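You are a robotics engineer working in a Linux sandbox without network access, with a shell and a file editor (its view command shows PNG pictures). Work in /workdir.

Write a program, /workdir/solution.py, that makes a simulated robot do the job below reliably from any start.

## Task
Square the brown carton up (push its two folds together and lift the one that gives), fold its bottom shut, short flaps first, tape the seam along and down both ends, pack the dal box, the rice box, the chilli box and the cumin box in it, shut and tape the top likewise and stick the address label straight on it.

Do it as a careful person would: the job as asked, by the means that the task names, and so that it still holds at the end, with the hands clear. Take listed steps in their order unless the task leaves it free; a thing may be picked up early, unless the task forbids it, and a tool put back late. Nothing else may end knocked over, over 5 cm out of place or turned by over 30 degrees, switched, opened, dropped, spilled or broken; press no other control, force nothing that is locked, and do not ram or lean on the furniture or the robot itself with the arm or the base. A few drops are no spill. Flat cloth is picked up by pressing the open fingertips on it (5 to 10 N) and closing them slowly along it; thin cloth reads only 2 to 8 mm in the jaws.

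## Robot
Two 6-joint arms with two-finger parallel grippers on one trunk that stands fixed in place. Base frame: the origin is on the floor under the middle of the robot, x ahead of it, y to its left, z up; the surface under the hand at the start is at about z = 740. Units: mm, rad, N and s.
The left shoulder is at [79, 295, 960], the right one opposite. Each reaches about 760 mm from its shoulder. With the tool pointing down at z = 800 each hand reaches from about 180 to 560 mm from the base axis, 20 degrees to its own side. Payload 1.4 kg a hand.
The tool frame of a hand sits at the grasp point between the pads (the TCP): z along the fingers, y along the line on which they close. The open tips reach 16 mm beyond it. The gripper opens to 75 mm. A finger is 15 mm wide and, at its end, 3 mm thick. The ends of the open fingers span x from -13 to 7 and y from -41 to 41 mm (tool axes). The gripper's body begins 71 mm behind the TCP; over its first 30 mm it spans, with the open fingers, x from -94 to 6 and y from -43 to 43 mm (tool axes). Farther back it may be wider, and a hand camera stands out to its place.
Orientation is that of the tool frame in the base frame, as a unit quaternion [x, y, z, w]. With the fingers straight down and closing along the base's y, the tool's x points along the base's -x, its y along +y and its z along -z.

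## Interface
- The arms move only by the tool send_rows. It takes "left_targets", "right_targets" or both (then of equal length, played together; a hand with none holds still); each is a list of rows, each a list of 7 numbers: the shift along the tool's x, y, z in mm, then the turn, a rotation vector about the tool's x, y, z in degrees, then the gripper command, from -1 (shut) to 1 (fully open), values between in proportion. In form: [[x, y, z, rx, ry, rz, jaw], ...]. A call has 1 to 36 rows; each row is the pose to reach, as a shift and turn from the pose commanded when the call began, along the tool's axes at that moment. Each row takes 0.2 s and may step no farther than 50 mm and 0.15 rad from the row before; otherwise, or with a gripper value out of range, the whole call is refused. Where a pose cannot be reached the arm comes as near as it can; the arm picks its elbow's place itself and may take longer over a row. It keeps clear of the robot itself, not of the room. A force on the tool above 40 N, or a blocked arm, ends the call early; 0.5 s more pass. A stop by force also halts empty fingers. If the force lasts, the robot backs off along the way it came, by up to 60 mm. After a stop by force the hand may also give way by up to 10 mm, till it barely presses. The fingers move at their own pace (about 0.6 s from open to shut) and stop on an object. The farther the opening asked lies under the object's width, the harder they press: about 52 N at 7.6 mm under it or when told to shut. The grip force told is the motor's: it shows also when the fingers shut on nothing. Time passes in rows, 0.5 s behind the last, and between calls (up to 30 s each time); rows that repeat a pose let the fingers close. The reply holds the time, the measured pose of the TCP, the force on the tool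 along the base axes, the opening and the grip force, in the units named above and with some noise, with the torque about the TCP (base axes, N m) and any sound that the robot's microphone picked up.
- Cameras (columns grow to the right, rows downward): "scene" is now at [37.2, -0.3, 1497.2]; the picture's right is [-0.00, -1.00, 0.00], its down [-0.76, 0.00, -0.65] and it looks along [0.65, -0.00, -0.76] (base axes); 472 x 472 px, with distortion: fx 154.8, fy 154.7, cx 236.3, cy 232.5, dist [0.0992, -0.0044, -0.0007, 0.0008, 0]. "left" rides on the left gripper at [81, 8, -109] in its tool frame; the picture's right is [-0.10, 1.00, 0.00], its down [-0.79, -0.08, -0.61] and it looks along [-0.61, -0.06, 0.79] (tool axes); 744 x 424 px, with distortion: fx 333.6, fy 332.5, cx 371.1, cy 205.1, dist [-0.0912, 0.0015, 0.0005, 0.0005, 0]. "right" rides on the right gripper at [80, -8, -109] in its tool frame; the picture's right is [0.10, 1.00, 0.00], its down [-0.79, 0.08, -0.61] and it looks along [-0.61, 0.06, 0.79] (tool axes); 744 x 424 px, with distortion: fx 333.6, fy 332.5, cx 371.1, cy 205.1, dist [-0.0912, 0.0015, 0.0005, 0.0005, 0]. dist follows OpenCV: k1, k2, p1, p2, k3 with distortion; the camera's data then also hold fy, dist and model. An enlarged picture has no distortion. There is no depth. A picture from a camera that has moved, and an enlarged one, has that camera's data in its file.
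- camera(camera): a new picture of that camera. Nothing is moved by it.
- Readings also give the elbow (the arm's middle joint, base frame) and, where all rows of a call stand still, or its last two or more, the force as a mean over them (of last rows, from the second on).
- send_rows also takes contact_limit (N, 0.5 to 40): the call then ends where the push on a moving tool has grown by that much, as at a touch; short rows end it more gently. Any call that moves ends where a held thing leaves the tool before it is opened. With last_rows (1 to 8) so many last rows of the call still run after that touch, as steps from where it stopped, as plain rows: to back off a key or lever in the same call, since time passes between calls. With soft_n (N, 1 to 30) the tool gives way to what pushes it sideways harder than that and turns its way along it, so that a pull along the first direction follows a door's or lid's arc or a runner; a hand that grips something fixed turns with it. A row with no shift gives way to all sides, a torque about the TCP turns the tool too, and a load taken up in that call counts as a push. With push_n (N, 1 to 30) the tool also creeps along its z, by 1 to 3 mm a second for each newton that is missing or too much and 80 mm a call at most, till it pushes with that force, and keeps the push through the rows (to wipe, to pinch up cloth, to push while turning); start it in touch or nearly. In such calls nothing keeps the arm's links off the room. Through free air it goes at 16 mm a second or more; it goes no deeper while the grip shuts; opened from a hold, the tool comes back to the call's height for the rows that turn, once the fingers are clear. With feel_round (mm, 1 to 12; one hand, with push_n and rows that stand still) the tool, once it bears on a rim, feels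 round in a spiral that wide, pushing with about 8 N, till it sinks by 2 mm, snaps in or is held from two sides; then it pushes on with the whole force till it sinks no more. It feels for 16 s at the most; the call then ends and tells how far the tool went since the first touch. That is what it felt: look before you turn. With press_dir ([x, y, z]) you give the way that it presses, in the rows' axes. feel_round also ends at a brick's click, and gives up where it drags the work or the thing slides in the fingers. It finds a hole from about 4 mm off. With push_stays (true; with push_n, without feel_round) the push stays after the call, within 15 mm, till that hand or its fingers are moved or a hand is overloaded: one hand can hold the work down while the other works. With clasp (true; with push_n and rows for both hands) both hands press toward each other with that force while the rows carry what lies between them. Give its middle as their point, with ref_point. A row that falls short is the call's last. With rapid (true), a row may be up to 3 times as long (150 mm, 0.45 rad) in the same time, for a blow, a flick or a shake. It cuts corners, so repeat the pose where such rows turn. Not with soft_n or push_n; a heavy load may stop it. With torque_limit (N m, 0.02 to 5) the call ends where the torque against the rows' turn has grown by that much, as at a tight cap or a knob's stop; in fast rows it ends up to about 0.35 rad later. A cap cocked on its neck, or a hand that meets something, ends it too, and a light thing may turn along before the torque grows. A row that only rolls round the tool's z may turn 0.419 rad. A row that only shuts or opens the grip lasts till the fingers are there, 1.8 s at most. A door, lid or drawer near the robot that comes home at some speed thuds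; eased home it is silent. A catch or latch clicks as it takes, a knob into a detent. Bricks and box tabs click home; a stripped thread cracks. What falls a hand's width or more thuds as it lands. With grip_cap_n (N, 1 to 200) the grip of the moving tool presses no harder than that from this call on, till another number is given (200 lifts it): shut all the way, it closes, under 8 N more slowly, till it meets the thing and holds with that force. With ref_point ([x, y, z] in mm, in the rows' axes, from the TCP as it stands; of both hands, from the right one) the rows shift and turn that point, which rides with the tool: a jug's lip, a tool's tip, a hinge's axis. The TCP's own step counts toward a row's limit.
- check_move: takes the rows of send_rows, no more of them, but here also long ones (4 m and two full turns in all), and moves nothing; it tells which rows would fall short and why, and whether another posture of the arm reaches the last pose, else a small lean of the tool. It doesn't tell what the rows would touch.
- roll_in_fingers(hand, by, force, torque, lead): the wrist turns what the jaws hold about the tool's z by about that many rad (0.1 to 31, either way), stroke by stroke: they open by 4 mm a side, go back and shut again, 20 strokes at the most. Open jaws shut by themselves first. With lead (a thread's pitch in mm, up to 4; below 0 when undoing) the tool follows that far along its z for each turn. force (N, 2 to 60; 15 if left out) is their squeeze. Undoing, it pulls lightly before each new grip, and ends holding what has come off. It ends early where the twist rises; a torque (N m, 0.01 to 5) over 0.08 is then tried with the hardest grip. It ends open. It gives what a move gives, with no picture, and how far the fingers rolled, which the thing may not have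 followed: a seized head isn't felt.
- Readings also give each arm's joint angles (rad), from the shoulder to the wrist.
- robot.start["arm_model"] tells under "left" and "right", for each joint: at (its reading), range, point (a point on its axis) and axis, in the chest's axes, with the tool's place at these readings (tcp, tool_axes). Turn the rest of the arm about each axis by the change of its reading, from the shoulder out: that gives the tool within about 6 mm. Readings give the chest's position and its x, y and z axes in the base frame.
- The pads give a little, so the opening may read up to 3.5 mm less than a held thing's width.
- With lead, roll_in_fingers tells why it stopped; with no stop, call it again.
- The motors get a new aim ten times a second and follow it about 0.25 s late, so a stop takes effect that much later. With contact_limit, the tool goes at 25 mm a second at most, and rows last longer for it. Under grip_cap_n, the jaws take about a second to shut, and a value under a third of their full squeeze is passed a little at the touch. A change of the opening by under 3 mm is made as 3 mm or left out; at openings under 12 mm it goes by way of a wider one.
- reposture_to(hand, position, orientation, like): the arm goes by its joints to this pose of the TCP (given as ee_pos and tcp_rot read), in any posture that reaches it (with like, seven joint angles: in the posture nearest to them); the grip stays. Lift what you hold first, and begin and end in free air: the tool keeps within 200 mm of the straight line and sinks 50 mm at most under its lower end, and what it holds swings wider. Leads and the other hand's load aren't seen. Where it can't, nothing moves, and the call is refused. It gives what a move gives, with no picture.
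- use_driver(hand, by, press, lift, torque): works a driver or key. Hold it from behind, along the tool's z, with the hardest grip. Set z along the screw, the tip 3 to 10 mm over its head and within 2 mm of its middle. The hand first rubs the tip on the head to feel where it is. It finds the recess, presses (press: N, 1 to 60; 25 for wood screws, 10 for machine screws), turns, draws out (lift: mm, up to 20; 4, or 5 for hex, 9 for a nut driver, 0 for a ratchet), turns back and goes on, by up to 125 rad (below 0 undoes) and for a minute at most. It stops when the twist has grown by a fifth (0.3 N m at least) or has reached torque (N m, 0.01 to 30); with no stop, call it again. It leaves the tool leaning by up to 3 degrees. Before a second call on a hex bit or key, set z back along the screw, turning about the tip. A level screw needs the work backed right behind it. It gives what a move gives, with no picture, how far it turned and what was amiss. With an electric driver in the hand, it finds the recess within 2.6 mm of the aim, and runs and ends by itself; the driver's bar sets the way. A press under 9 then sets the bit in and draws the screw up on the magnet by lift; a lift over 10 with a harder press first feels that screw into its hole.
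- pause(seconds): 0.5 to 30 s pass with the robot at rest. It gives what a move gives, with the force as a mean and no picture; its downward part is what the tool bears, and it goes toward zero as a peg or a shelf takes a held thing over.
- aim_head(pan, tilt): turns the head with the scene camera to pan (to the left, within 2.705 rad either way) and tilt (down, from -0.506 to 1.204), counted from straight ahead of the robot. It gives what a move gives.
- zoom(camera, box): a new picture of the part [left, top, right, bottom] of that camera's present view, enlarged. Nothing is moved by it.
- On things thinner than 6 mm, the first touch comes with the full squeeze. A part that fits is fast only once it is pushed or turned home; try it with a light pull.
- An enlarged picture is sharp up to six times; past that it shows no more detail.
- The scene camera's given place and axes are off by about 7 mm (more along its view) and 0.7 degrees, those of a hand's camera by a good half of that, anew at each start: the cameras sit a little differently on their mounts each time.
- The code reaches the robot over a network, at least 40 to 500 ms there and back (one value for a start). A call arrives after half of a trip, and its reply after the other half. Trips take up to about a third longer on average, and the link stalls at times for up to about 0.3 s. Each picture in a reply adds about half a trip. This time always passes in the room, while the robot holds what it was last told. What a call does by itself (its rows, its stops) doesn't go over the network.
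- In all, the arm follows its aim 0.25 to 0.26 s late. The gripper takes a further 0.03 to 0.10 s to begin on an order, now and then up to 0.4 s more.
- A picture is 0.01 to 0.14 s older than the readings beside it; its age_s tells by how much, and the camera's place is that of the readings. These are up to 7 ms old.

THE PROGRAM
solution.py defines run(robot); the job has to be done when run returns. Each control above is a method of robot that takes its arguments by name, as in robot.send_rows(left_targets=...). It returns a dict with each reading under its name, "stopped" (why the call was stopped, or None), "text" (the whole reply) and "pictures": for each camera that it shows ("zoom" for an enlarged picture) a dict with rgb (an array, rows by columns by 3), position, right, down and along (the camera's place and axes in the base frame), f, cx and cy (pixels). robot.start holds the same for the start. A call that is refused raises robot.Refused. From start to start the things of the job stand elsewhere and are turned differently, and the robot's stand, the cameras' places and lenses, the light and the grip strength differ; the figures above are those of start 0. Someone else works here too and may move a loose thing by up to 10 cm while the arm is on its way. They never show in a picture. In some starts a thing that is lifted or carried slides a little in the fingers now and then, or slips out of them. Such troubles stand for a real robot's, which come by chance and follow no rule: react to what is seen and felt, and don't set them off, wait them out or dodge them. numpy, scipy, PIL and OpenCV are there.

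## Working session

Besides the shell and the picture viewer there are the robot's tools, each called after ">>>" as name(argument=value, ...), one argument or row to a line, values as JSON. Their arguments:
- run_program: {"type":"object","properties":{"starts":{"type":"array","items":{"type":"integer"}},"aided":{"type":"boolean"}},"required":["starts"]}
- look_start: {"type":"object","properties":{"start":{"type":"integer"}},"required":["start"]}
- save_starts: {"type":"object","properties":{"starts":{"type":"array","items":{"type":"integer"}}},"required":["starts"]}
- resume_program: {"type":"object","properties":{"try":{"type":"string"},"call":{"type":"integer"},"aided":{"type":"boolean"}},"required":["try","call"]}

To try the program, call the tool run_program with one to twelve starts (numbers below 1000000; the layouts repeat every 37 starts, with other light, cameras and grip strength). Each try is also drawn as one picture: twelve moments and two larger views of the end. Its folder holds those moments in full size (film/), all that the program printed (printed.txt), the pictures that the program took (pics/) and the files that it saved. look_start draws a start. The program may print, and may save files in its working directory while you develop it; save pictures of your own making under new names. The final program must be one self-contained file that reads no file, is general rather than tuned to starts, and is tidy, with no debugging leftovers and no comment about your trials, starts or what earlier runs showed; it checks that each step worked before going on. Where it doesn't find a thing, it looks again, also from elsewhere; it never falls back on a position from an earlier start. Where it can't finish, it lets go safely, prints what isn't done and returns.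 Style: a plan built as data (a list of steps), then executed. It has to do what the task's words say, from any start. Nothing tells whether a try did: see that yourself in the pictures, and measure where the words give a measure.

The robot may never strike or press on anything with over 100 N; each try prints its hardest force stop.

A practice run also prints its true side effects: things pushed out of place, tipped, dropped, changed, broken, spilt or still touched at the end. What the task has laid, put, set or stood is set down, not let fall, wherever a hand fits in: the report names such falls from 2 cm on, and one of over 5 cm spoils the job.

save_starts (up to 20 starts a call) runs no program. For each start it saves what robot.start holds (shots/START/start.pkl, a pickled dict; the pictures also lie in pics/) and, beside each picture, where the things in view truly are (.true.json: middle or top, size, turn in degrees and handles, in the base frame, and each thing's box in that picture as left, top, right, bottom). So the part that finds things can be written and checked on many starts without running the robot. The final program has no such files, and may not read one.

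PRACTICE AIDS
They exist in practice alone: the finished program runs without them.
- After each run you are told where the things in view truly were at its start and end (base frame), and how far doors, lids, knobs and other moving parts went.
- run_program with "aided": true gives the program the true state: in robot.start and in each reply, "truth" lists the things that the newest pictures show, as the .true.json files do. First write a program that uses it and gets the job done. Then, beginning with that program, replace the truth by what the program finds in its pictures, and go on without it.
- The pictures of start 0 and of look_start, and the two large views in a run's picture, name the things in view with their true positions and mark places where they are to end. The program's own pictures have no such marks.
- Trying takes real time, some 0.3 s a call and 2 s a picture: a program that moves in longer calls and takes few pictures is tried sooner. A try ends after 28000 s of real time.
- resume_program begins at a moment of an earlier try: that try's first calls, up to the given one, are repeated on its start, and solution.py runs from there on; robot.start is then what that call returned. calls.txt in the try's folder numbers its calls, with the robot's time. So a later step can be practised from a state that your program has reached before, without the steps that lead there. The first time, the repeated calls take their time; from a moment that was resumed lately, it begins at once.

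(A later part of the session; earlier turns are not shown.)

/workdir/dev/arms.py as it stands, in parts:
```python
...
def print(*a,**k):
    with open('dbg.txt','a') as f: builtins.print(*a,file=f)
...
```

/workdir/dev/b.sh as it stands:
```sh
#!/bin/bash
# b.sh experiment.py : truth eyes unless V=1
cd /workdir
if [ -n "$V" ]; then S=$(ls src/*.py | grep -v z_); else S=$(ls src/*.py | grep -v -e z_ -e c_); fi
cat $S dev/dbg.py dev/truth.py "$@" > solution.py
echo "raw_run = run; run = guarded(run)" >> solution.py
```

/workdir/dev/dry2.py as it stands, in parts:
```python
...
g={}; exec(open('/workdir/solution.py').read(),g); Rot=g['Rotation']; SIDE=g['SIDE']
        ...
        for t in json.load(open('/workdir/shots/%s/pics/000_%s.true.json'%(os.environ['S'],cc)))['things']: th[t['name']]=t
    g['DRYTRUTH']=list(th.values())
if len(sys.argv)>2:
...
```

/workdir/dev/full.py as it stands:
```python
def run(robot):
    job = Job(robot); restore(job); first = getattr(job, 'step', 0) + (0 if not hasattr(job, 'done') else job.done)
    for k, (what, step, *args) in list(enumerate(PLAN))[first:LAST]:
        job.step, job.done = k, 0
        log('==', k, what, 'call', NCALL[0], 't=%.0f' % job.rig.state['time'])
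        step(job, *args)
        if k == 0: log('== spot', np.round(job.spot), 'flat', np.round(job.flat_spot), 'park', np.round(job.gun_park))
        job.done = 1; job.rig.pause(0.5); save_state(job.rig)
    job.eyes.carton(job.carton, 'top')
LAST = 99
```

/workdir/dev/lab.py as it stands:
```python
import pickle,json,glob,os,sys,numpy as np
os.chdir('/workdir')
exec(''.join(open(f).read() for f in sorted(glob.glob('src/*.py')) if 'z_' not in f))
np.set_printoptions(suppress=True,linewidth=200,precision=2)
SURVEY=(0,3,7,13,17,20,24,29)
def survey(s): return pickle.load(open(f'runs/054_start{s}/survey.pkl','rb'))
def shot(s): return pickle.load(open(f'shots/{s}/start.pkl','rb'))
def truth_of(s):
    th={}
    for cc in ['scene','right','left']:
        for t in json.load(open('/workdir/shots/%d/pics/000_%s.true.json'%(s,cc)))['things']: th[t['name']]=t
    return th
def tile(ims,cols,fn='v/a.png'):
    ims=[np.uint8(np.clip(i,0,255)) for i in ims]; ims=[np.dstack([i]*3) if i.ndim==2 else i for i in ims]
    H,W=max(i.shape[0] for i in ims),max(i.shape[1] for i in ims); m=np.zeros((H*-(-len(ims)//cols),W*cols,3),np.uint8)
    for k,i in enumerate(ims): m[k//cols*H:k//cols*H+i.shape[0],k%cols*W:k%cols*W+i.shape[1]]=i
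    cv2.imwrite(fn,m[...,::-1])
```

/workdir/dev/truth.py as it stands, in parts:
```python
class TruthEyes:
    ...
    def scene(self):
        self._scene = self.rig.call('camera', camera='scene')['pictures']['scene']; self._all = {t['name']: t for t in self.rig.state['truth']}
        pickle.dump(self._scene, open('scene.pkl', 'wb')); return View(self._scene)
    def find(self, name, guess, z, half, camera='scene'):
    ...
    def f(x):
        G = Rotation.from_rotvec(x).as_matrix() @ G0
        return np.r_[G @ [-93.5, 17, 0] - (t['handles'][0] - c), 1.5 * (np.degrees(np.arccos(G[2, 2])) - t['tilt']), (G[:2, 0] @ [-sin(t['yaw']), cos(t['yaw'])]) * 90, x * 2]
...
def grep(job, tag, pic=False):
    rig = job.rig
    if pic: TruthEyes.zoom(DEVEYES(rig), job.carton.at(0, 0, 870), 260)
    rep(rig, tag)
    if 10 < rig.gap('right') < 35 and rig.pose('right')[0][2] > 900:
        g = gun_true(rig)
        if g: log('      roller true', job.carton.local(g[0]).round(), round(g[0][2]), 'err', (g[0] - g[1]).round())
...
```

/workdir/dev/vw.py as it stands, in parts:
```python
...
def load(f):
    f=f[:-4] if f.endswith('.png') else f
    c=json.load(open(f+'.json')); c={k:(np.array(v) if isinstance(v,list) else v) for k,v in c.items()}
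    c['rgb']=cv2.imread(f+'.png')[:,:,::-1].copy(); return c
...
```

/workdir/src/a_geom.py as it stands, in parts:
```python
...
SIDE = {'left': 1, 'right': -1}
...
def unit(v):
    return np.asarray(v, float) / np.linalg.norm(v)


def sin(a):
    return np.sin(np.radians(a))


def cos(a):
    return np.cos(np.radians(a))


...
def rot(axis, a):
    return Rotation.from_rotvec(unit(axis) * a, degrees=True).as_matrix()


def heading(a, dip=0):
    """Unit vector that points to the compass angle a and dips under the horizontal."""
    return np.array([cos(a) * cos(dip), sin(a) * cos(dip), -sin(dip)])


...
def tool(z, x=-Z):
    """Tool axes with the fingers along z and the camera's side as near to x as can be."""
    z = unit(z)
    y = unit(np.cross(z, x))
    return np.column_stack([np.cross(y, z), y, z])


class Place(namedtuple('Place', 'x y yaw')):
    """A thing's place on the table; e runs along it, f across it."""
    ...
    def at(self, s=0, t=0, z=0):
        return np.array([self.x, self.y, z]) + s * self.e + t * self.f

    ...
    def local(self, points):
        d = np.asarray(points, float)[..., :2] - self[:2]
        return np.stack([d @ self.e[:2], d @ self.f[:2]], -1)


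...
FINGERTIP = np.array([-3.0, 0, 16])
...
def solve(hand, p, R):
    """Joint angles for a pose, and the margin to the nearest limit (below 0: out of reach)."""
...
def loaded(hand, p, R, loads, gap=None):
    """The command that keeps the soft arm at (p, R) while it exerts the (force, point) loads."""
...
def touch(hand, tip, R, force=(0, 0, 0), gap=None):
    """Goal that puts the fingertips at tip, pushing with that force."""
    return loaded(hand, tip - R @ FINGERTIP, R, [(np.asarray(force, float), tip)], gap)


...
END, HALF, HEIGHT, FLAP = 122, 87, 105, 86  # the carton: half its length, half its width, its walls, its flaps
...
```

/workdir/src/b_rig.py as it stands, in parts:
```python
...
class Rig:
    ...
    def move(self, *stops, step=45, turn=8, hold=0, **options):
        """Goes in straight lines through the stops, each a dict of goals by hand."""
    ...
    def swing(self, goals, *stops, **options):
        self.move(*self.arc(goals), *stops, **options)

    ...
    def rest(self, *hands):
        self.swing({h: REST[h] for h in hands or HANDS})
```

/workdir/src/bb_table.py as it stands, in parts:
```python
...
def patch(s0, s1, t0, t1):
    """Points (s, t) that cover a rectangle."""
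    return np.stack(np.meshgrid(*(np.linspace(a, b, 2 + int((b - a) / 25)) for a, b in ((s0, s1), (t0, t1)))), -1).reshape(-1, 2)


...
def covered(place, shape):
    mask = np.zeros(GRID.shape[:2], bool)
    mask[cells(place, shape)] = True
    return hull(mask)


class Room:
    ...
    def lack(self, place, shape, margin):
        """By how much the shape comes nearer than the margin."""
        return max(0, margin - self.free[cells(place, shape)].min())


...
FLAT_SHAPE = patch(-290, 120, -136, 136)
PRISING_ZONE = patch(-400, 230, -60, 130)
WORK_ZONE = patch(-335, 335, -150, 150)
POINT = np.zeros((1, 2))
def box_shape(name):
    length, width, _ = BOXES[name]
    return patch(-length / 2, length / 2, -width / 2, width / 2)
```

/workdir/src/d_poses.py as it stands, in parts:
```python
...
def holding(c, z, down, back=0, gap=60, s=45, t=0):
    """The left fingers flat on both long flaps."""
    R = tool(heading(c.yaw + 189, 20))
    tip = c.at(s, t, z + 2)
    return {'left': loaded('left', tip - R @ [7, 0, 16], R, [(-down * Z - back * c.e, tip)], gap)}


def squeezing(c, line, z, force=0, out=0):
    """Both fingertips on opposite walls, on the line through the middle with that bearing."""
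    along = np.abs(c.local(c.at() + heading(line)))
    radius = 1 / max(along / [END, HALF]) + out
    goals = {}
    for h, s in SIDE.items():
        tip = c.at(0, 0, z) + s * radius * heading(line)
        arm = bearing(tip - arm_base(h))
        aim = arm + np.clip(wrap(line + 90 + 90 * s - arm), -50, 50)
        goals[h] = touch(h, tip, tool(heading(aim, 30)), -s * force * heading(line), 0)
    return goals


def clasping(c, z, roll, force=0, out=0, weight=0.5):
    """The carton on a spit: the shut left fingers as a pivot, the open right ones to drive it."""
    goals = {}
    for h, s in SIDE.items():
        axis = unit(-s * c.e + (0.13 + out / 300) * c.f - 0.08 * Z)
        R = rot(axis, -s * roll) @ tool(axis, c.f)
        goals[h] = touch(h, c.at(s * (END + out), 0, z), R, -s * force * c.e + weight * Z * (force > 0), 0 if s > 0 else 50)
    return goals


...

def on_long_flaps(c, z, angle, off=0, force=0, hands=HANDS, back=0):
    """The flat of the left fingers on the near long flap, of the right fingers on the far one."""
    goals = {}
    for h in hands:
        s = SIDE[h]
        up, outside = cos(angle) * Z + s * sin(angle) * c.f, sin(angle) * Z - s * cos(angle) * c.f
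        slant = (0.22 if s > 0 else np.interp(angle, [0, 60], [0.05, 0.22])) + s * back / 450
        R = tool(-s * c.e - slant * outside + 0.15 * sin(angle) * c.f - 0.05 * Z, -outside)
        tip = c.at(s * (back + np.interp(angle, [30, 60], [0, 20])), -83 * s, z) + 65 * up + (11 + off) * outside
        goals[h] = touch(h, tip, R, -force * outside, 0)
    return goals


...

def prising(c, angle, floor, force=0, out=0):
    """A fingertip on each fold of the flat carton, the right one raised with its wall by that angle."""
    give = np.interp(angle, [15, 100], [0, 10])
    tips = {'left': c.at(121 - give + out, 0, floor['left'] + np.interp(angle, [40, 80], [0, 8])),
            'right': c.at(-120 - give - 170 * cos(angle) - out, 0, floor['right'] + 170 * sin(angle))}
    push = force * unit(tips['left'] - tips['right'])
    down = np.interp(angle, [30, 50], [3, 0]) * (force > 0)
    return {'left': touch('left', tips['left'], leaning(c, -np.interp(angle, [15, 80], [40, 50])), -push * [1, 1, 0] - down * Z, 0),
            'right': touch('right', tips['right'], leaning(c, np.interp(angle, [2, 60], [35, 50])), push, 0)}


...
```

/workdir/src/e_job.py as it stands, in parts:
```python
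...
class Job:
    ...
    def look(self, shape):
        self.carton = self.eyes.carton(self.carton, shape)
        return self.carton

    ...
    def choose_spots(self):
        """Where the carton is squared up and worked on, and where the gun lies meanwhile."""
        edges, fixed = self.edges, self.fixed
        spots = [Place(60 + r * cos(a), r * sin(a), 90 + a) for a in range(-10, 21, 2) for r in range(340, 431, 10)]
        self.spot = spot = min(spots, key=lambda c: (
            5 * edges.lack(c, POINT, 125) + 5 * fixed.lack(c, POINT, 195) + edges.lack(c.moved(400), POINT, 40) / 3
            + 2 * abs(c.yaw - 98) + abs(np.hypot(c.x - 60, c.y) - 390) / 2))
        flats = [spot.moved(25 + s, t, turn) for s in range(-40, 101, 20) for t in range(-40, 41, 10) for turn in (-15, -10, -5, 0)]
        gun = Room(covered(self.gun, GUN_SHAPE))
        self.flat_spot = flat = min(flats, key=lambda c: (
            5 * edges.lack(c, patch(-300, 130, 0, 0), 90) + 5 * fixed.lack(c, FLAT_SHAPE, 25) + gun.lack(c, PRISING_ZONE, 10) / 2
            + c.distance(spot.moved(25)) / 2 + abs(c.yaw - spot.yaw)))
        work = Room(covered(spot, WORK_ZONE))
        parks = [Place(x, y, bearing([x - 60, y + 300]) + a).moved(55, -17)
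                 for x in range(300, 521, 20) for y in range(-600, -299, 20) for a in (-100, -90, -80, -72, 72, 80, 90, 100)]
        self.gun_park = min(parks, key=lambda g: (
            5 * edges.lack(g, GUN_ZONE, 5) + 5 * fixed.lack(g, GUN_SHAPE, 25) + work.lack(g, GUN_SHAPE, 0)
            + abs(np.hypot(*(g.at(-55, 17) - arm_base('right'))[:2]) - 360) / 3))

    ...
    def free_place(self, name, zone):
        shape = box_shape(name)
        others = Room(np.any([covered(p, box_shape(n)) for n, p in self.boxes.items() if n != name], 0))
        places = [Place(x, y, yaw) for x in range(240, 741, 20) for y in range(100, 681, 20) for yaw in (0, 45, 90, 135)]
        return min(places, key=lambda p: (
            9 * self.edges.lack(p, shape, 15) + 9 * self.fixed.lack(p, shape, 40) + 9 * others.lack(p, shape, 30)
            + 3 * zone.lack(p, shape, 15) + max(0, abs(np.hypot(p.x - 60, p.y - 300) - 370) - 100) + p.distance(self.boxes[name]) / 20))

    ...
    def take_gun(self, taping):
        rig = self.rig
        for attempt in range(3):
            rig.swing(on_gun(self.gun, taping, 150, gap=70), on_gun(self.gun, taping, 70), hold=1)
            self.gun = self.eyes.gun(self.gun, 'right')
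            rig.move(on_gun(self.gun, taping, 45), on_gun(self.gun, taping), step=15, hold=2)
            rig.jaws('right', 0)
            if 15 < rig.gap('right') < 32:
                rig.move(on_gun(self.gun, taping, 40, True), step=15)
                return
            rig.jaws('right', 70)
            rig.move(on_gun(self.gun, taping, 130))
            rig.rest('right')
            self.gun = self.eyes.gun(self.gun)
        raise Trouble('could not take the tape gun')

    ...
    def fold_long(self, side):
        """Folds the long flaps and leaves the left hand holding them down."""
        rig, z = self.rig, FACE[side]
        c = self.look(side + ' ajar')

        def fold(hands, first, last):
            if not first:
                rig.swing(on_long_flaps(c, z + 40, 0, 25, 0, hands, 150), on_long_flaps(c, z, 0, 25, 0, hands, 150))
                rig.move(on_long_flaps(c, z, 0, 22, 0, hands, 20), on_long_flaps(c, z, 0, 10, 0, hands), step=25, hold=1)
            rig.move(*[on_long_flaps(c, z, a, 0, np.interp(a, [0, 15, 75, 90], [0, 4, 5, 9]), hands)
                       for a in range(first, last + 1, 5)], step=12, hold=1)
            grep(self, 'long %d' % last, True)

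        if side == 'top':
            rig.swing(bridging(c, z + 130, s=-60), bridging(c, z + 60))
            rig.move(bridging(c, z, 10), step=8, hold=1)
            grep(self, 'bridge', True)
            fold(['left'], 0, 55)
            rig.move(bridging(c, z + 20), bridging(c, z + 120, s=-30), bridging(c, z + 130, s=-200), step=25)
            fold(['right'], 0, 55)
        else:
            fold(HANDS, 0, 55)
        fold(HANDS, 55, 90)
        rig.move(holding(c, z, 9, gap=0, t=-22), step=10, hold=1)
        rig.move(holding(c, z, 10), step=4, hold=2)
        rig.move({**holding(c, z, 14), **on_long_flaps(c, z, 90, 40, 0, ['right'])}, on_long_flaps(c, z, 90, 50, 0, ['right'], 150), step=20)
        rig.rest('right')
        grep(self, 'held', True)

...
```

```bash
cd /workdir; cat > /tmp/t.py <<'E'
exec(open('/workdir/dev/lab.py').read())
def pose(c,z,angle,h,slant,off=0,back=0,fw=0.15,dn=0.05,r=65):
    s=SIDE[h]; up, outside = cos(angle) * Z + s * sin(angle) * c.f, sin(angle) * Z - s * cos(angle) * c.f
    R = tool(-s * c.e - slant * outside + fw * sin(angle) * c.f - dn * Z, -outside)
    tip = c.at(s * back, -83 * s, z) + r * up + (11 + off) * outside
    return solve(h,tip-R@FINGERTIP,R)[1]
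S=np.arange(-0.5,0.8,0.05)
def rng(f):
    ok=[s for s in S if f(s)>2]; return '%5.2f..%5.2f'%(ok[0],ok[-1]) if ok else '    none    '
for th,r in ((-8,390),(0,345),(8,345),(8,390),(8,425),(16,390)):
  for dy in (0,-8):
    c=Place(60+r*cos(th),r*sin(th),90+th+dy); o=[]
    for h,a,off,back in (('left',0,25,150),('left',0,22,20),('left',0,0,0),('left',45,0,10),('left',90,0,20),('right',0,25,150),('right',0,10,0),('right',45,0,10),('right',90,0,20)):
        o.append(rng(lambda s:min(pose(c,z,a,h,s,off,back) for z in (845,929))))
    print('%3d %d %2d'%(th,r,dy),' | '.join(o))
E
python3 /tmp/t.py
```

```text
 -8 390  0  0.25.. 0.25 | -0.15..-0.00 | -0.20.. 0.10 | -0.10.. 0.75 | -0.05.. 0.75 | -0.50..-0.15 | -0.50.. 0.15 | -0.15.. 0.55 | -0.00.. 0.75
 -8 390 -8  0.40.. 0.45 |  0.05.. 0.15 | -0.00.. 0.20 | -0.05.. 0.75 | -0.05.. 0.75 | -0.50..-0.05 | -0.50.. 0.30 | -0.10.. 0.75 | -0.00.. 0.75
  0 345  0     none     | -0.25..-0.20 | -0.30..-0.20 | -0.00.. 0.75 | -0.00.. 0.75 | -0.50..-0.15 | -0.50.. 0.15 | -0.15.. 0.55 | -0.00.. 0.75
  0 345 -8     none     | -0.05..-0.05 | -0.10..-0.05 | -0.00.. 0.75 | -0.00.. 0.75 | -0.50..-0.05 | -0.50.. 0.30 | -0.10.. 0.75 | -0.00.. 0.75
  8 345  0     none     | -0.30..-0.30 | -0.35..-0.30 |  0.10.. 0.75 |  0.05.. 0.75 | -0.50..-0.15 | -0.50.. 0.15 | -0.20.. 0.40 | -0.05.. 0.75
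  8 345 -8     none     | -0.10..-0.10 | -0.15..-0.10 | -0.00.. 0.75 | -0.00.. 0.75 | -0.50..-0.05 | -0.50.. 0.25 | -0.15.. 0.60 | -0.00.. 0.75
  8 390  0     none     | -0.25..-0.20 | -0.30..-0.20 | -0.00.. 0.75 | -0.00.. 0.75 | -0.50..-0.15 | -0.50.. 0.05 | -0.25.. 0.25 | -0.10.. 0.75
  8 390 -8     none     | -0.05..-0.00 | -0.10..-0.00 | -0.05.. 0.75 | -0.00.. 0.75 | -0.50..-0.05 | -0.50.. 0.20 | -0.25.. 0.40 | -0.05.. 0.75
  8 425  0     none     | -0.20..-0.15 | -0.25..-0.10 | -0.05.. 0.75 | -0.00.. 0.75 | -0.50..-0.20 | -0.50..-0.15 | -0.35.. 0.20 | -0.10.. 0.75
  8 425 -8  0.45.. 0.45 | -0.00.. 0.05 | -0.05.. 0.05 | -0.05.. 0.75 | -0.05.. 0.75 | -0.50..-0.05 | -0.50..-0.00 | -0.30.. 0.30 | -0.10.. 0.75
 16 390  0     none     | -0.25..-0.25 | -0.30..-0.25 |  0.10.. 0.75 |  0.05.. 0.75 | -0.50..-0.25 | -0.50..-0.15 | -0.35.. 0.15 | -0.10.. 0.75
 16 390 -8     none     |     none     | -0.10..-0.10 | -0.00.. 0.75 | -0.00.. 0.75 | -0.50..-0.05 | -0.50..-0.00 | -0.30.. 0.30 | -0.10.. 0.75
```

```bash
cd /workdir; python3 - <<'E'
s=open('src/d_poses.py').read()
a=s.index('def on_long_flaps'); b=s.index('def prising')
s=s[:a]+'''def on_near_flap(c, z, angle, off=0, force=0):
    """The left fingertips on the outside of the near long flap."""
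    up, outside = cos(angle) * Z + sin(angle) * c.f, sin(angle) * Z - cos(angle) * c.f
    R = tool(heading(c.yaw + np.interp(angle, [0, 60, 90], [220, 208, 195]), np.interp(angle, [0, 60, 90], [15, 27, 25])))
    tip = c.at(np.interp(angle, [20, 90], [0, 20]), -83, z) + 62 * up + (8 + off) * outside
    return {'left': touch('left', tip, R, -force * outside, 0)}


def on_far_flap(c, z, angle, off=0, force=0, back=0):
    """The flat of the right fingers behind the far long flap, slanting toward it as far as the wrist allows."""
    up, outside = cos(angle) * Z - sin(angle) * c.f, sin(angle) * Z + cos(angle) * c.f
    tip = c.at(-back - np.interp(angle, [30, 60], [0, 20]), 83, z) + 65 * up + (11 + off) * outside
    for slant in np.arange(0.22, -0.4, -0.02):
        R = tool(c.e - slant * outside + 0.15 * sin(angle) * c.f - 0.05 * Z, -outside)
        if solve('right', tip - R @ FINGERTIP, R)[1] > 4:
            break
    return {'right': touch('right', tip, R, -force * outside, 0)}


def bridging(c, z, lift=0, force=0, back=0):
    """The back edge of the right fingers, level, across both short flaps."""
    R = tool(heading(c.yaw + 10, 53 - lift / 12 - back / 12), Z)
    p = c.at(55 - back, 11, z + lift + back / 10) - R @ [-6, 0, 16]
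    return {'right': loaded('right', p, R, [(-force * Z, c.at(0, 20, z))], 0)}


'''+s[b:]
s=s.replace("tool(heading(aim, 30))","tool(heading(aim, 35))")
open('src/d_poses.py','w').write(s)
s=open('src/e_job.py').read()
a=s.index("        def fold(hands, first, last):"); b=s.index("        rig.rest('right')\n        grep(self, 'held'")
s=s[:a]+'''        near = lambda *how: on_near_flap(c, z, *how)
        far = lambda *how: on_far_flap(c, z, *how)
        both = lambda *how: {**near(*how), **far(*how)}

        def fold(hands, first, last):
            rig.move(*[hands(a, 0, np.interp(a, [0, 15, 75, 90], [0, 4, 5, 9])) for a in np.linspace(first, last, 12)], step=12, hold=1)
            grep(self, 'long %d' % last, True)

        rig.swing(on_near_flap(c, z + 50, 0, 60), near(0, 12))
        if side == 'top':
            rig.swing(bridging(c, z, 80, back=220), bridging(c, z, 80, back=100), bridging(c, z, 80))
            rig.move(bridging(c, z, 0, 10), step=8, hold=1)
            grep(self, 'bridge', True)
            fold(near, 0, 48)
            rig.move(bridging(c, z, 30), bridging(c, z, 40, back=100), bridging(c, z, 80, back=220), step=25)
            fold(near, 48, 65)
        rig.swing(on_far_flap(c, z + 30, 0, 25, 0, 170), far(0, 25, 0, 130))
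        rig.move(far(0, 24, 0, 70), far(0, 22, 0, 20), far(0, 10), step=25, hold=1)
        fold(far if side == 'top' else both, 0, 65)
        fold(both, 65, 90)
        rig.move(holding(c, z, 9, gap=0, t=-22), step=10, hold=1)
        rig.move(holding(c, z, 10), step=4, hold=2)
        rig.move({**holding(c, z, 14), **far(90, 40)}, far(90, 60, 0, 130), step=20)
'''+s[b:]
s=s.replace("        c = self.look(side + ' ajar')\n\n","        c = self.look(side + ' ajar')\n")
s=s.replace("90 + a) for a in range(-10, 21, 2)","87 + a) for a in range(-10, 21, 2)").replace("abs(c.yaw - 98)","abs(c.yaw - 94)")
open('src/e_job.py','w').write(s)
s=open('src/d_poses.py').read()
s=s.replace("(0.13 + out / 300) * c.f","(0.13 + 0.04 * s + out / 300) * c.f")
open('src/d_poses.py','w').write(s)
E
dev/b.sh dev/full.py; for s in 7 0 20; do L=1 S=$s python3 dev/dry2.py 2>&1 | grep -v '^== [0-9]' | cut -c1-170; done
cat > dev/ceil.py <<'E'
exec(open('/workdir/dev/lab.py').read())
rows=pickle.load(open('/tmp/dry/rows.pkl','rb')); c=Place(*map(float,sys.argv[1:4])); out=[]
for names in (('roll_over',),('turn_round','centre'),('fold_','hold_down','let_go'),('roll_tape',),('square_up',)):
    M=np.full((80,120),1100.)
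    for st,B in rows:
        if any(n in f for n in names for f in st):
            for h in B:
                P=B[h].copy(); P[-11:,2]-=35; q=c.local(P); i=np.clip(((400-q[:,1])/10).astype(int),0,79); j=np.clip(((600-q[:,0])/10).astype(int),0,119); np.minimum.at(M,(i,j),P[:,2])
    M=ndimage.minimum_filter(M,3); im=np.zeros(M.shape+(3,)); im[M<900]=(60,60,60); im[M<830]=(0,120,0); im[M<815]=(200,200,0); im[M<800]=(255,0,0)
    im=cv2.resize(im,None,fx=4,fy=4,interpolation=0); im[::40]=im[:,::40]=(90,90,160); im[160]=im[:,240]=255; out.append(im)
tile(out,3)
E
python3 dev/ceil.py $(L=1 S=20 python3 dev/dry2.py 2>&1 | grep '== spot' | sed 's/.*spot \[\([^]]*\)\].*/\1/')
```

```text
== spot [448.  41.  93.] flat [447.  66.  93.] park [ 388. -476. -119.]
  low 722 near 197 ['place_flat:186']
  low 723 near 205 ['place_flat:187']
  low 728 near 385 ['square_up:202']
  !! reach left 7 9 [425. 166. 840.] [  -5.   41.  139.  -49.    3. -107.] 0.5 ['run:1076', 'stand_up:274', 'roll_over:261']
  low 844 near 20 ['fold_long:309', 'fold:301']
  low 811 near 14 ['fold_long:310']
dry ok 935 s 313 calls
Traceback (most recent call last):
  File "/workdir/dev/dry2.py", line 65, in <module>
    F=Fake(g['unpack'](best[2]) if best else {h:r._replace(gap=75) for h,r in g['REST'].items()},0); g['raw_run'](F); print('dry ok',round(F.t),'s',F.n,'calls')
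                                                                                                     ~~~~~~~~~~~~^^^
  File "<string>", line 1076, in run
  File "<string>", line 24, in survey
  File "<string>", line 1034, in gun
  File "<string>", line 1022, in find
KeyError: 'red tape gun'
Traceback (most recent call last):
  File "/workdir/dev/dry2.py", line 65, in <module>
    F=Fake(g['unpack'](best[2]) if best else {h:r._replace(gap=75) for h,r in g['REST'].items()},0); g['raw_run'](F); print('dry ok',round(F.t),'s',F.n,'calls')
                                                                                                     ~~~~~~~~~~~~^^^
  File "<string>", line 1076, in run
  File "<string>", line 24, in survey
  File "<string>", line 1034, in gun
  File "<string>", line 1022, in find
KeyError: 'red tape gun'Traceback (most recent call last):
  File "/workdir/dev/ceil.py", line 2, in <module>
    rows=pickle.load(open('/tmp/dry/rows.pkl','rb')); c=Place(*map(float,sys.argv[1:4])); out=[]
                                                        ~~~~~^^^^^^^^^^^^^^^^^^^^^^^^^^^
TypeError: Place.__new__() missing 3 required positional arguments: 'x', 'y', and 'yaw'
```

View /workdir/v/a.png

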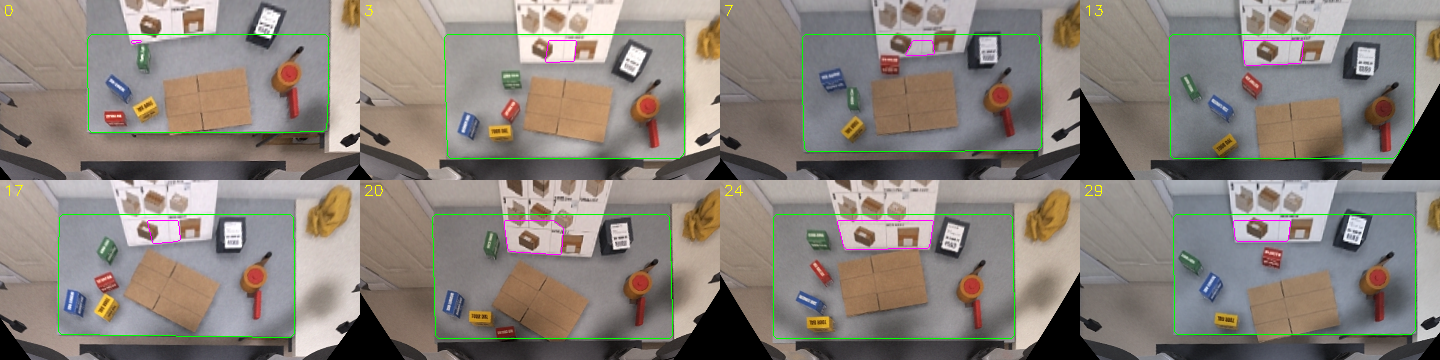

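```bash
cd /workdir; python3 - <<'E'
s=open('src/d_poses.py').read()
a=s.index("        axis = unit(-s * c.e + (0.13"); b=s.index("    return goals",a)
s=s[:a]+'''        tip = c.at(s * (END + out), 0, z)
        for slant in np.arange(0.1, 0.6, 0.01):
            axis = unit(-s * c.e + slant * c.f - 0.08 * Z)
            if solve(h, tip - tool(axis, c.f) @ FINGERTIP, tool(axis, c.f))[0][4] > 8 if s > 0 else slant > 0.115 + out / 300:
                break
        R = rot(axis, -s * roll) @ tool(axis, c.f)
        goals[h] = touch(h, tip, R, -s * force * c.e + weight * Z * (force > 0), 0 if s > 0 else 50)
'''+s[b:]
s=s.replace("""            if solve(h, tip - tool(axis, c.f) @ FINGERTIP, tool(axis, c.f))[0][4] > 8 if s > 0 else slant > 0.115 + out / 300:
                break
        R = rot(axis, -s * roll) @ tool(axis, c.f)
""","""            R = rot(axis, -s * roll) @ tool(axis, c.f)
            if solve(h, tip - R @ FINGERTIP, R)[1] > 5:
                break
""")
open('src/d_poses.py','w').write(s)
s=open('/workdir/dev/dry2.py').read()
s=s.replace("    g['DRYTRUTH']=","""    for f in f2: th.update({t['name']:t for t in pickle.load(open(f,'rb'))[0][2]})
    for f in glob.glob('/workdir/runs/*_start%s/all.pkl'%os.environ['S']): th.update(pickle.load(open(f,'rb')))
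    g['DRYTRUTH']=""")
open('/workdir/dev/dry2.py','w').write(s)
s=open('/workdir/dev/truth.py').read()
s=s.replace("pickle.dump(self._scene, open('scene.pkl', 'wb'));","pickle.dump(self._scene, open('scene.pkl', 'wb')); pickle.dump(self._all, open('all.pkl', 'wb'));")
open('/workdir/dev/truth.py','w').write(s)
E
dev/b.sh dev/full.py; for s in 0 20 7; do L=1 S=$s python3 dev/dry2.py 2>&1 | grep -v -e '^== [0-9]' -e 'low 72' | cut -c1-170; done; python3 dev/ceil.py 448 41 93
```

```text
== spot [458.  42.  93.] flat [457.  67.  93.] park [ 416. -475.  -91.]
Traceback (most recent call last):
  File "/workdir/dev/dry2.py", line 67, in <module>
    F=Fake(g['unpack'](best[2]) if best else {h:r._replace(gap=75) for h,r in g['REST'].items()},0); g['raw_run'](F); print('dry ok',round(F.t),'s',F.n,'calls')
                                                                                                     ~~~~~~~~~~~~^^^
  File "<string>", line 1080, in run
  File "<string>", line 101, in pack
  File "<string>", line 59, in free_place
  File "<string>", line 60, in <lambda>
  File "<string>", line 320, in lack
IndexError: too many indices for array: array is 1-dimensional, but 2 were indexed
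== spot [444.  68.  97.] flat [441.  93.  97.] park [ 393. -453.   38.]
  !! reach right 21 28 [ 488. -105.  954.] [ 4. 59. 51. 87. 31. 64.] 0.5 ['run:1080', 'fold_long:306', 'swing:232']
  low 844 near 22 ['fold_long:309', 'fold:301']
  !! reach right 14 15 [ 488. -105.  954.] [ 4. 59. 51. 87. 31. 64.] 0.5 ['<module>:67', 'run:1080', 'fold_long:310']
  low 810 near 15 ['fold_long:310']
dry ok 884 s 295 calls
== spot [448.  41.  93.] flat [447.  66.  93.] park [ 388. -476. -119.]
  low 844 near 20 ['fold_long:309', 'fold:301']
  low 811 near 14 ['fold_long:310']
dry ok 935 s 313 calls
```

View /workdir/v/a.png

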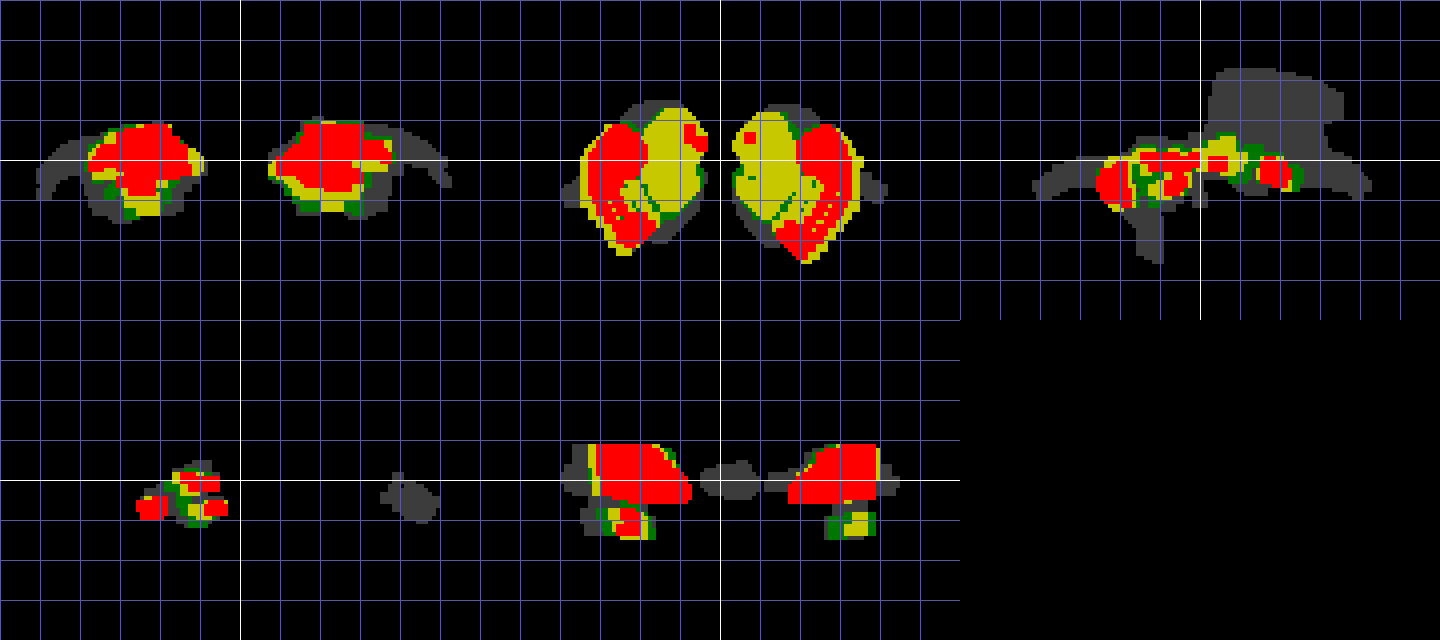

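```bash
cd /workdir; python3 - <<'E'
s=open('src/bb_table.py').read()
s=s.replace("PRISING_ZONE = patch(-400, 230, -60, 130)\nWORK_ZONE = patch(-335, 335, -150, 150)","PRISING_ZONE = patch(-415, 285, -140, 95)\nWORK_ZONE = np.vstack([patch(-380, 380, -145, 100), patch(-150, 150, -175, 175)])")
open('src/bb_table.py','w').write(s)
s=open('src/d_poses.py').read()
s=s.replace("tool(heading(aim, 35))","tool(heading(aim, np.interp(z, [810, 890], [43, 30])))").replace("back / 12), Z)","back / 9), Z)")
open('src/d_poses.py','w').write(s)
s=open('src/e_job.py').read()
s=s.replace("np.any([covered(p, box_shape(n)) for n, p in self.boxes.items() if n != name], 0)","np.any([self.edges.free < 0] + [covered(p, box_shape(n)) for n, p in self.boxes.items() if n != name], 0)")
s=s.replace("9 * self.edges.lack(p, shape, 15) + 9 * self.fixed.lack(p, shape, 40) + 9 * others.lack(p, shape, 30)","9 * self.fixed.lack(p, shape, 40) + 9 * others.lack(p, shape, 28)")
open('src/e_job.py','w').write(s)
E
dev/b.sh dev/full.py; for s in 0 3 13 17 24 29; do (L=1 S=$s python3 dev/dry2.py 2>&1 | grep -v -e '^== [0-9]' -e 'low 72' -e 'near [12]. ..fold_long' | cut -c1-170 > /tmp/d$s.txt &) ; done; sleep 75; tail -n 12 /tmp/d{0,3,13,17,24,29}.txt; nproc
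```

```text
==> /tmp/d0.txt <==
== spot [458.  42.  93.] flat [457.  67.  93.] park [ 431. -516.  -96.]
  !! reach right 21 28 [ 491. -135.  950.] [-0. 60. 55. 87. 25. 58.] 0.5 ['run:1080', 'fold_long:306', 'swing:232']
  !! reach right 14 15 [ 491. -135.  950.] [-0. 60. 55. 87. 25. 58.] 0.5 ['<module>:67', 'run:1080', 'fold_long:310']
dry ok 1026 s 340 calls

==> /tmp/d3.txt <==
== spot [448.  41.  93.] flat [447.  66.  93.] park [ 344. -555. -124.]
  low 719 near 193 ['place_flat:186']
  !! reach right 19 26 [ 477. -136.  953.] [-0. 57. 61. 87. 25. 58.] 0.5 ['run:1080', 'fold_long:306', 'swing:232']
  !! reach right 14 15 [ 477. -136.  953.] [-0. 57. 61. 87. 25. 58.] 0.5 ['<module>:67', 'run:1080', 'fold_long:310']
dry ok 955 s 314 calls

==> /tmp/d13.txt <==
== spot [449.  27.  91.] flat [449.  52.  91.] park [ 344. -555. -124.]
  !! reach right 19 26 [ 468. -150.  956.] [-2. 54. 66. 87. 25. 58.] 0.5 ['run:1080', 'fold_long:306', 'swing:232']
  !! reach right 14 15 [ 468. -150.  956.] [-2. 54. 66. 87. 25. 58.] 0.5 ['<module>:67', 'run:1080', 'fold_long:310']
dry ok 975 s 323 calls

==> /tmp/d17.txt <==
== spot [448.  41.  93.] flat [447.  66.  93.] park [ 372. -432.   39.]
  !! reach right 19 26 [ 477. -136.  953.] [-0. 57. 61. 87. 25. 58.] 0.5 ['run:1080', 'fold_long:306', 'swing:232']
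  !! reach right 14 15 [ 477. -136.  953.] [-0. 57. 61. 87. 25. 58.] 0.5 ['<module>:67', 'run:1080', 'fold_long:310']
dry ok 900 s 296 calls

==> /tmp/d24.txt <==
== spot [448.  41.  93.] flat [447.  66.  93.] park [ 372. -432.   39.]
  low 718 near 192 ['place_flat:186']
  low 719 near 204 ['place_flat:187']
  !! reach right 19 26 [ 477. -136.  953.] [-0. 57. 61. 87. 25. 58.] 0.5 ['run:1080', 'fold_long:306', 'swing:232']
  !! reach right 14 15 [ 477. -136.  953.] [-0. 57. 61. 87. 25. 58.] 0.5 ['<module>:67', 'run:1080', 'fold_long:310']
dry ok 922 s 313 calls

==> /tmp/d29.txt <==
== spot [450.   0.  87.] flat [451.  25.  87.] park [ 353. -557. -114.]
dry ok 982 s 322 calls
2
```

```bash
cd /workdir; sed -i 's|heading(c.yaw + 10, 53 - lift / 12 - back / 9)|heading(c.yaw + 10 - back / 10, 53 - lift / 12 - back / 12)|' src/d_poses.py; dev/b.sh dev/full.py; L=1 S=24 python3 dev/dry2.py 2>&1 | grep -v -e '^== [0-9]' -e 'low 7[12]' -e 'near [12]. ..fold_long' | cut -c1-170; cp -r src /workdir/src_bak1
```

```text
== spot [448.  41.  93.] flat [447.  66.  93.] park [ 372. -432.   39.]
dry ok 922 s 313 calls
```

>>> run_program(
  starts=[24],
  aided=true,
)

```text
start 24: the program ran to its end; ended at 663 s after 278 calls; force stops 0; side effects: dal box was let fall 3 cm into its place; picture: runs/057_start24/film.png
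truly, at the start (base frame, mm): dal box middle [260.0, 369.0, 773.0], turned 92.0 degrees; brown carton inside top [417.0, 160.0, 828.0], turned -80.0 degrees; rice box middle [361.0, 415.0, 773.0], turned -115.0 degrees; chilli box middle [504.0, 368.0, 770.0], turned -142.0 degrees; cumin box middle [663.0, 381.0, 770.0], turned -92.0 degrees; address label middle [637.0, -240.0, 815.0], turned -106.0 degrees; brown carton back bottom flap middle [397.0, -15.0, 752.0], turned to 0.0 degrees (shut 90.0, open 0.0); brown carton left bottom flap middle [367.0, 187.0, 749.0], turned to 0.0 degrees (shut 90.0, open 0.0); brown carton front bottom flap middle [369.0, 152.0, 742.0], turned to 0.0 degrees (shut 90.0, open 0.0); brown carton back wall middle [490.0, 0.0, 752.0], turned to 178.0 degrees (shut 90.0, open 0.0); brown carton left wall middle [455.0, 202.0, 749.0], turned to 2.0 degrees (shut 90.0, open 0.0); brown carton left top flap middle [544.0, 217.0, 749.0], turned to 0.0 degrees (shut 90.0, open 0.0); brown carton back top flap middle [582.0, 16.0, 752.0], turned to 0.0 degrees (shut 90.0, open 0.0); brown carton front top flap middle [554.0, 183.0, 742.0], turned to 0.0 degrees (shut 90.0, open 0.0); red tape gun middle [393.0, -345.0, 769.0], turned 4.0 degrees
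truly, at the end (base frame, mm): brown carton middle [322.0, -98.0, 792.0], turned 86.0 degrees; dal box middle [480.0, 77.0, 790.0], turned 175.0 degrees; rice box middle [406.0, -85.0, 779.0], turned 89.0 degrees; chilli box middle [439.0, -186.0, 777.0], turned 85.0 degrees; cumin box middle [668.0, 381.0, 770.0], turned -94.0 degrees; address label middle [637.0, -240.0, 815.0], turned -106.0 degrees; red tape gun middle [378.0, -436.0, 769.0], turned 39.0 degrees; leaflet middle [738.0, 61.0, 873.0], turned -89.0 degrees; brown carton left top flap middle [400.0, -228.0, 882.0], turned to -0.2 degrees (shut 90.0, open 0.0); light switch rocker middle [883.0, 400.0, 1193.0], turned to 7.0 degrees (shut -7.0, open 7.0); brown carton left wall middle [400.0, -228.0, 792.0], turned to 91.4 degrees (shut 90.0, open 0.0); brown carton right wall middle [418.0, 16.0, 792.0], turned to 91.4 degrees (shut 90.0, open 0.0)
truly, parts that move: brown carton back bottom flap turns from 90 (shut) to 0 (open) degrees: 0 at the start, -1.5 to 90.3 on the way, 90.2 at the end; brown carton left bottom flap turns from 90 (shut) to 0 (open) degrees: 0 at the start, 0 to 151 on the way, 89.9 at the end; brown carton front bottom flap turns from 90 (shut) to 0 (open) degrees: 0 at the start, -1.5 to 90.4 on the way, 90.1 at the end; brown carton back wall turns from 90 (shut) to 0 (open) degrees: 178 at the start, 45 to 178 on the way, 88.6 at the end; brown carton left wall turns from 90 (shut) to 0 (open) degrees: 2 at the start, 2 to 135 on the way, 91.4 at the end; brown carton left top flap turns from 90 (shut) to 0 (open) degrees: 0 at the start, -0.2 to 0.3 on the way, -0.2 at the end; brown carton back top flap turns from 90 (shut) to 0 (open) degrees: 0 at the start, -6.2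 to 2.1 on the way, -1.4 at the end; brown carton front top flap turns from 90 (shut) to 0 (open) degrees: 0 at the start, -3.2 to 3.4 on the way, -0.2 at the end
```

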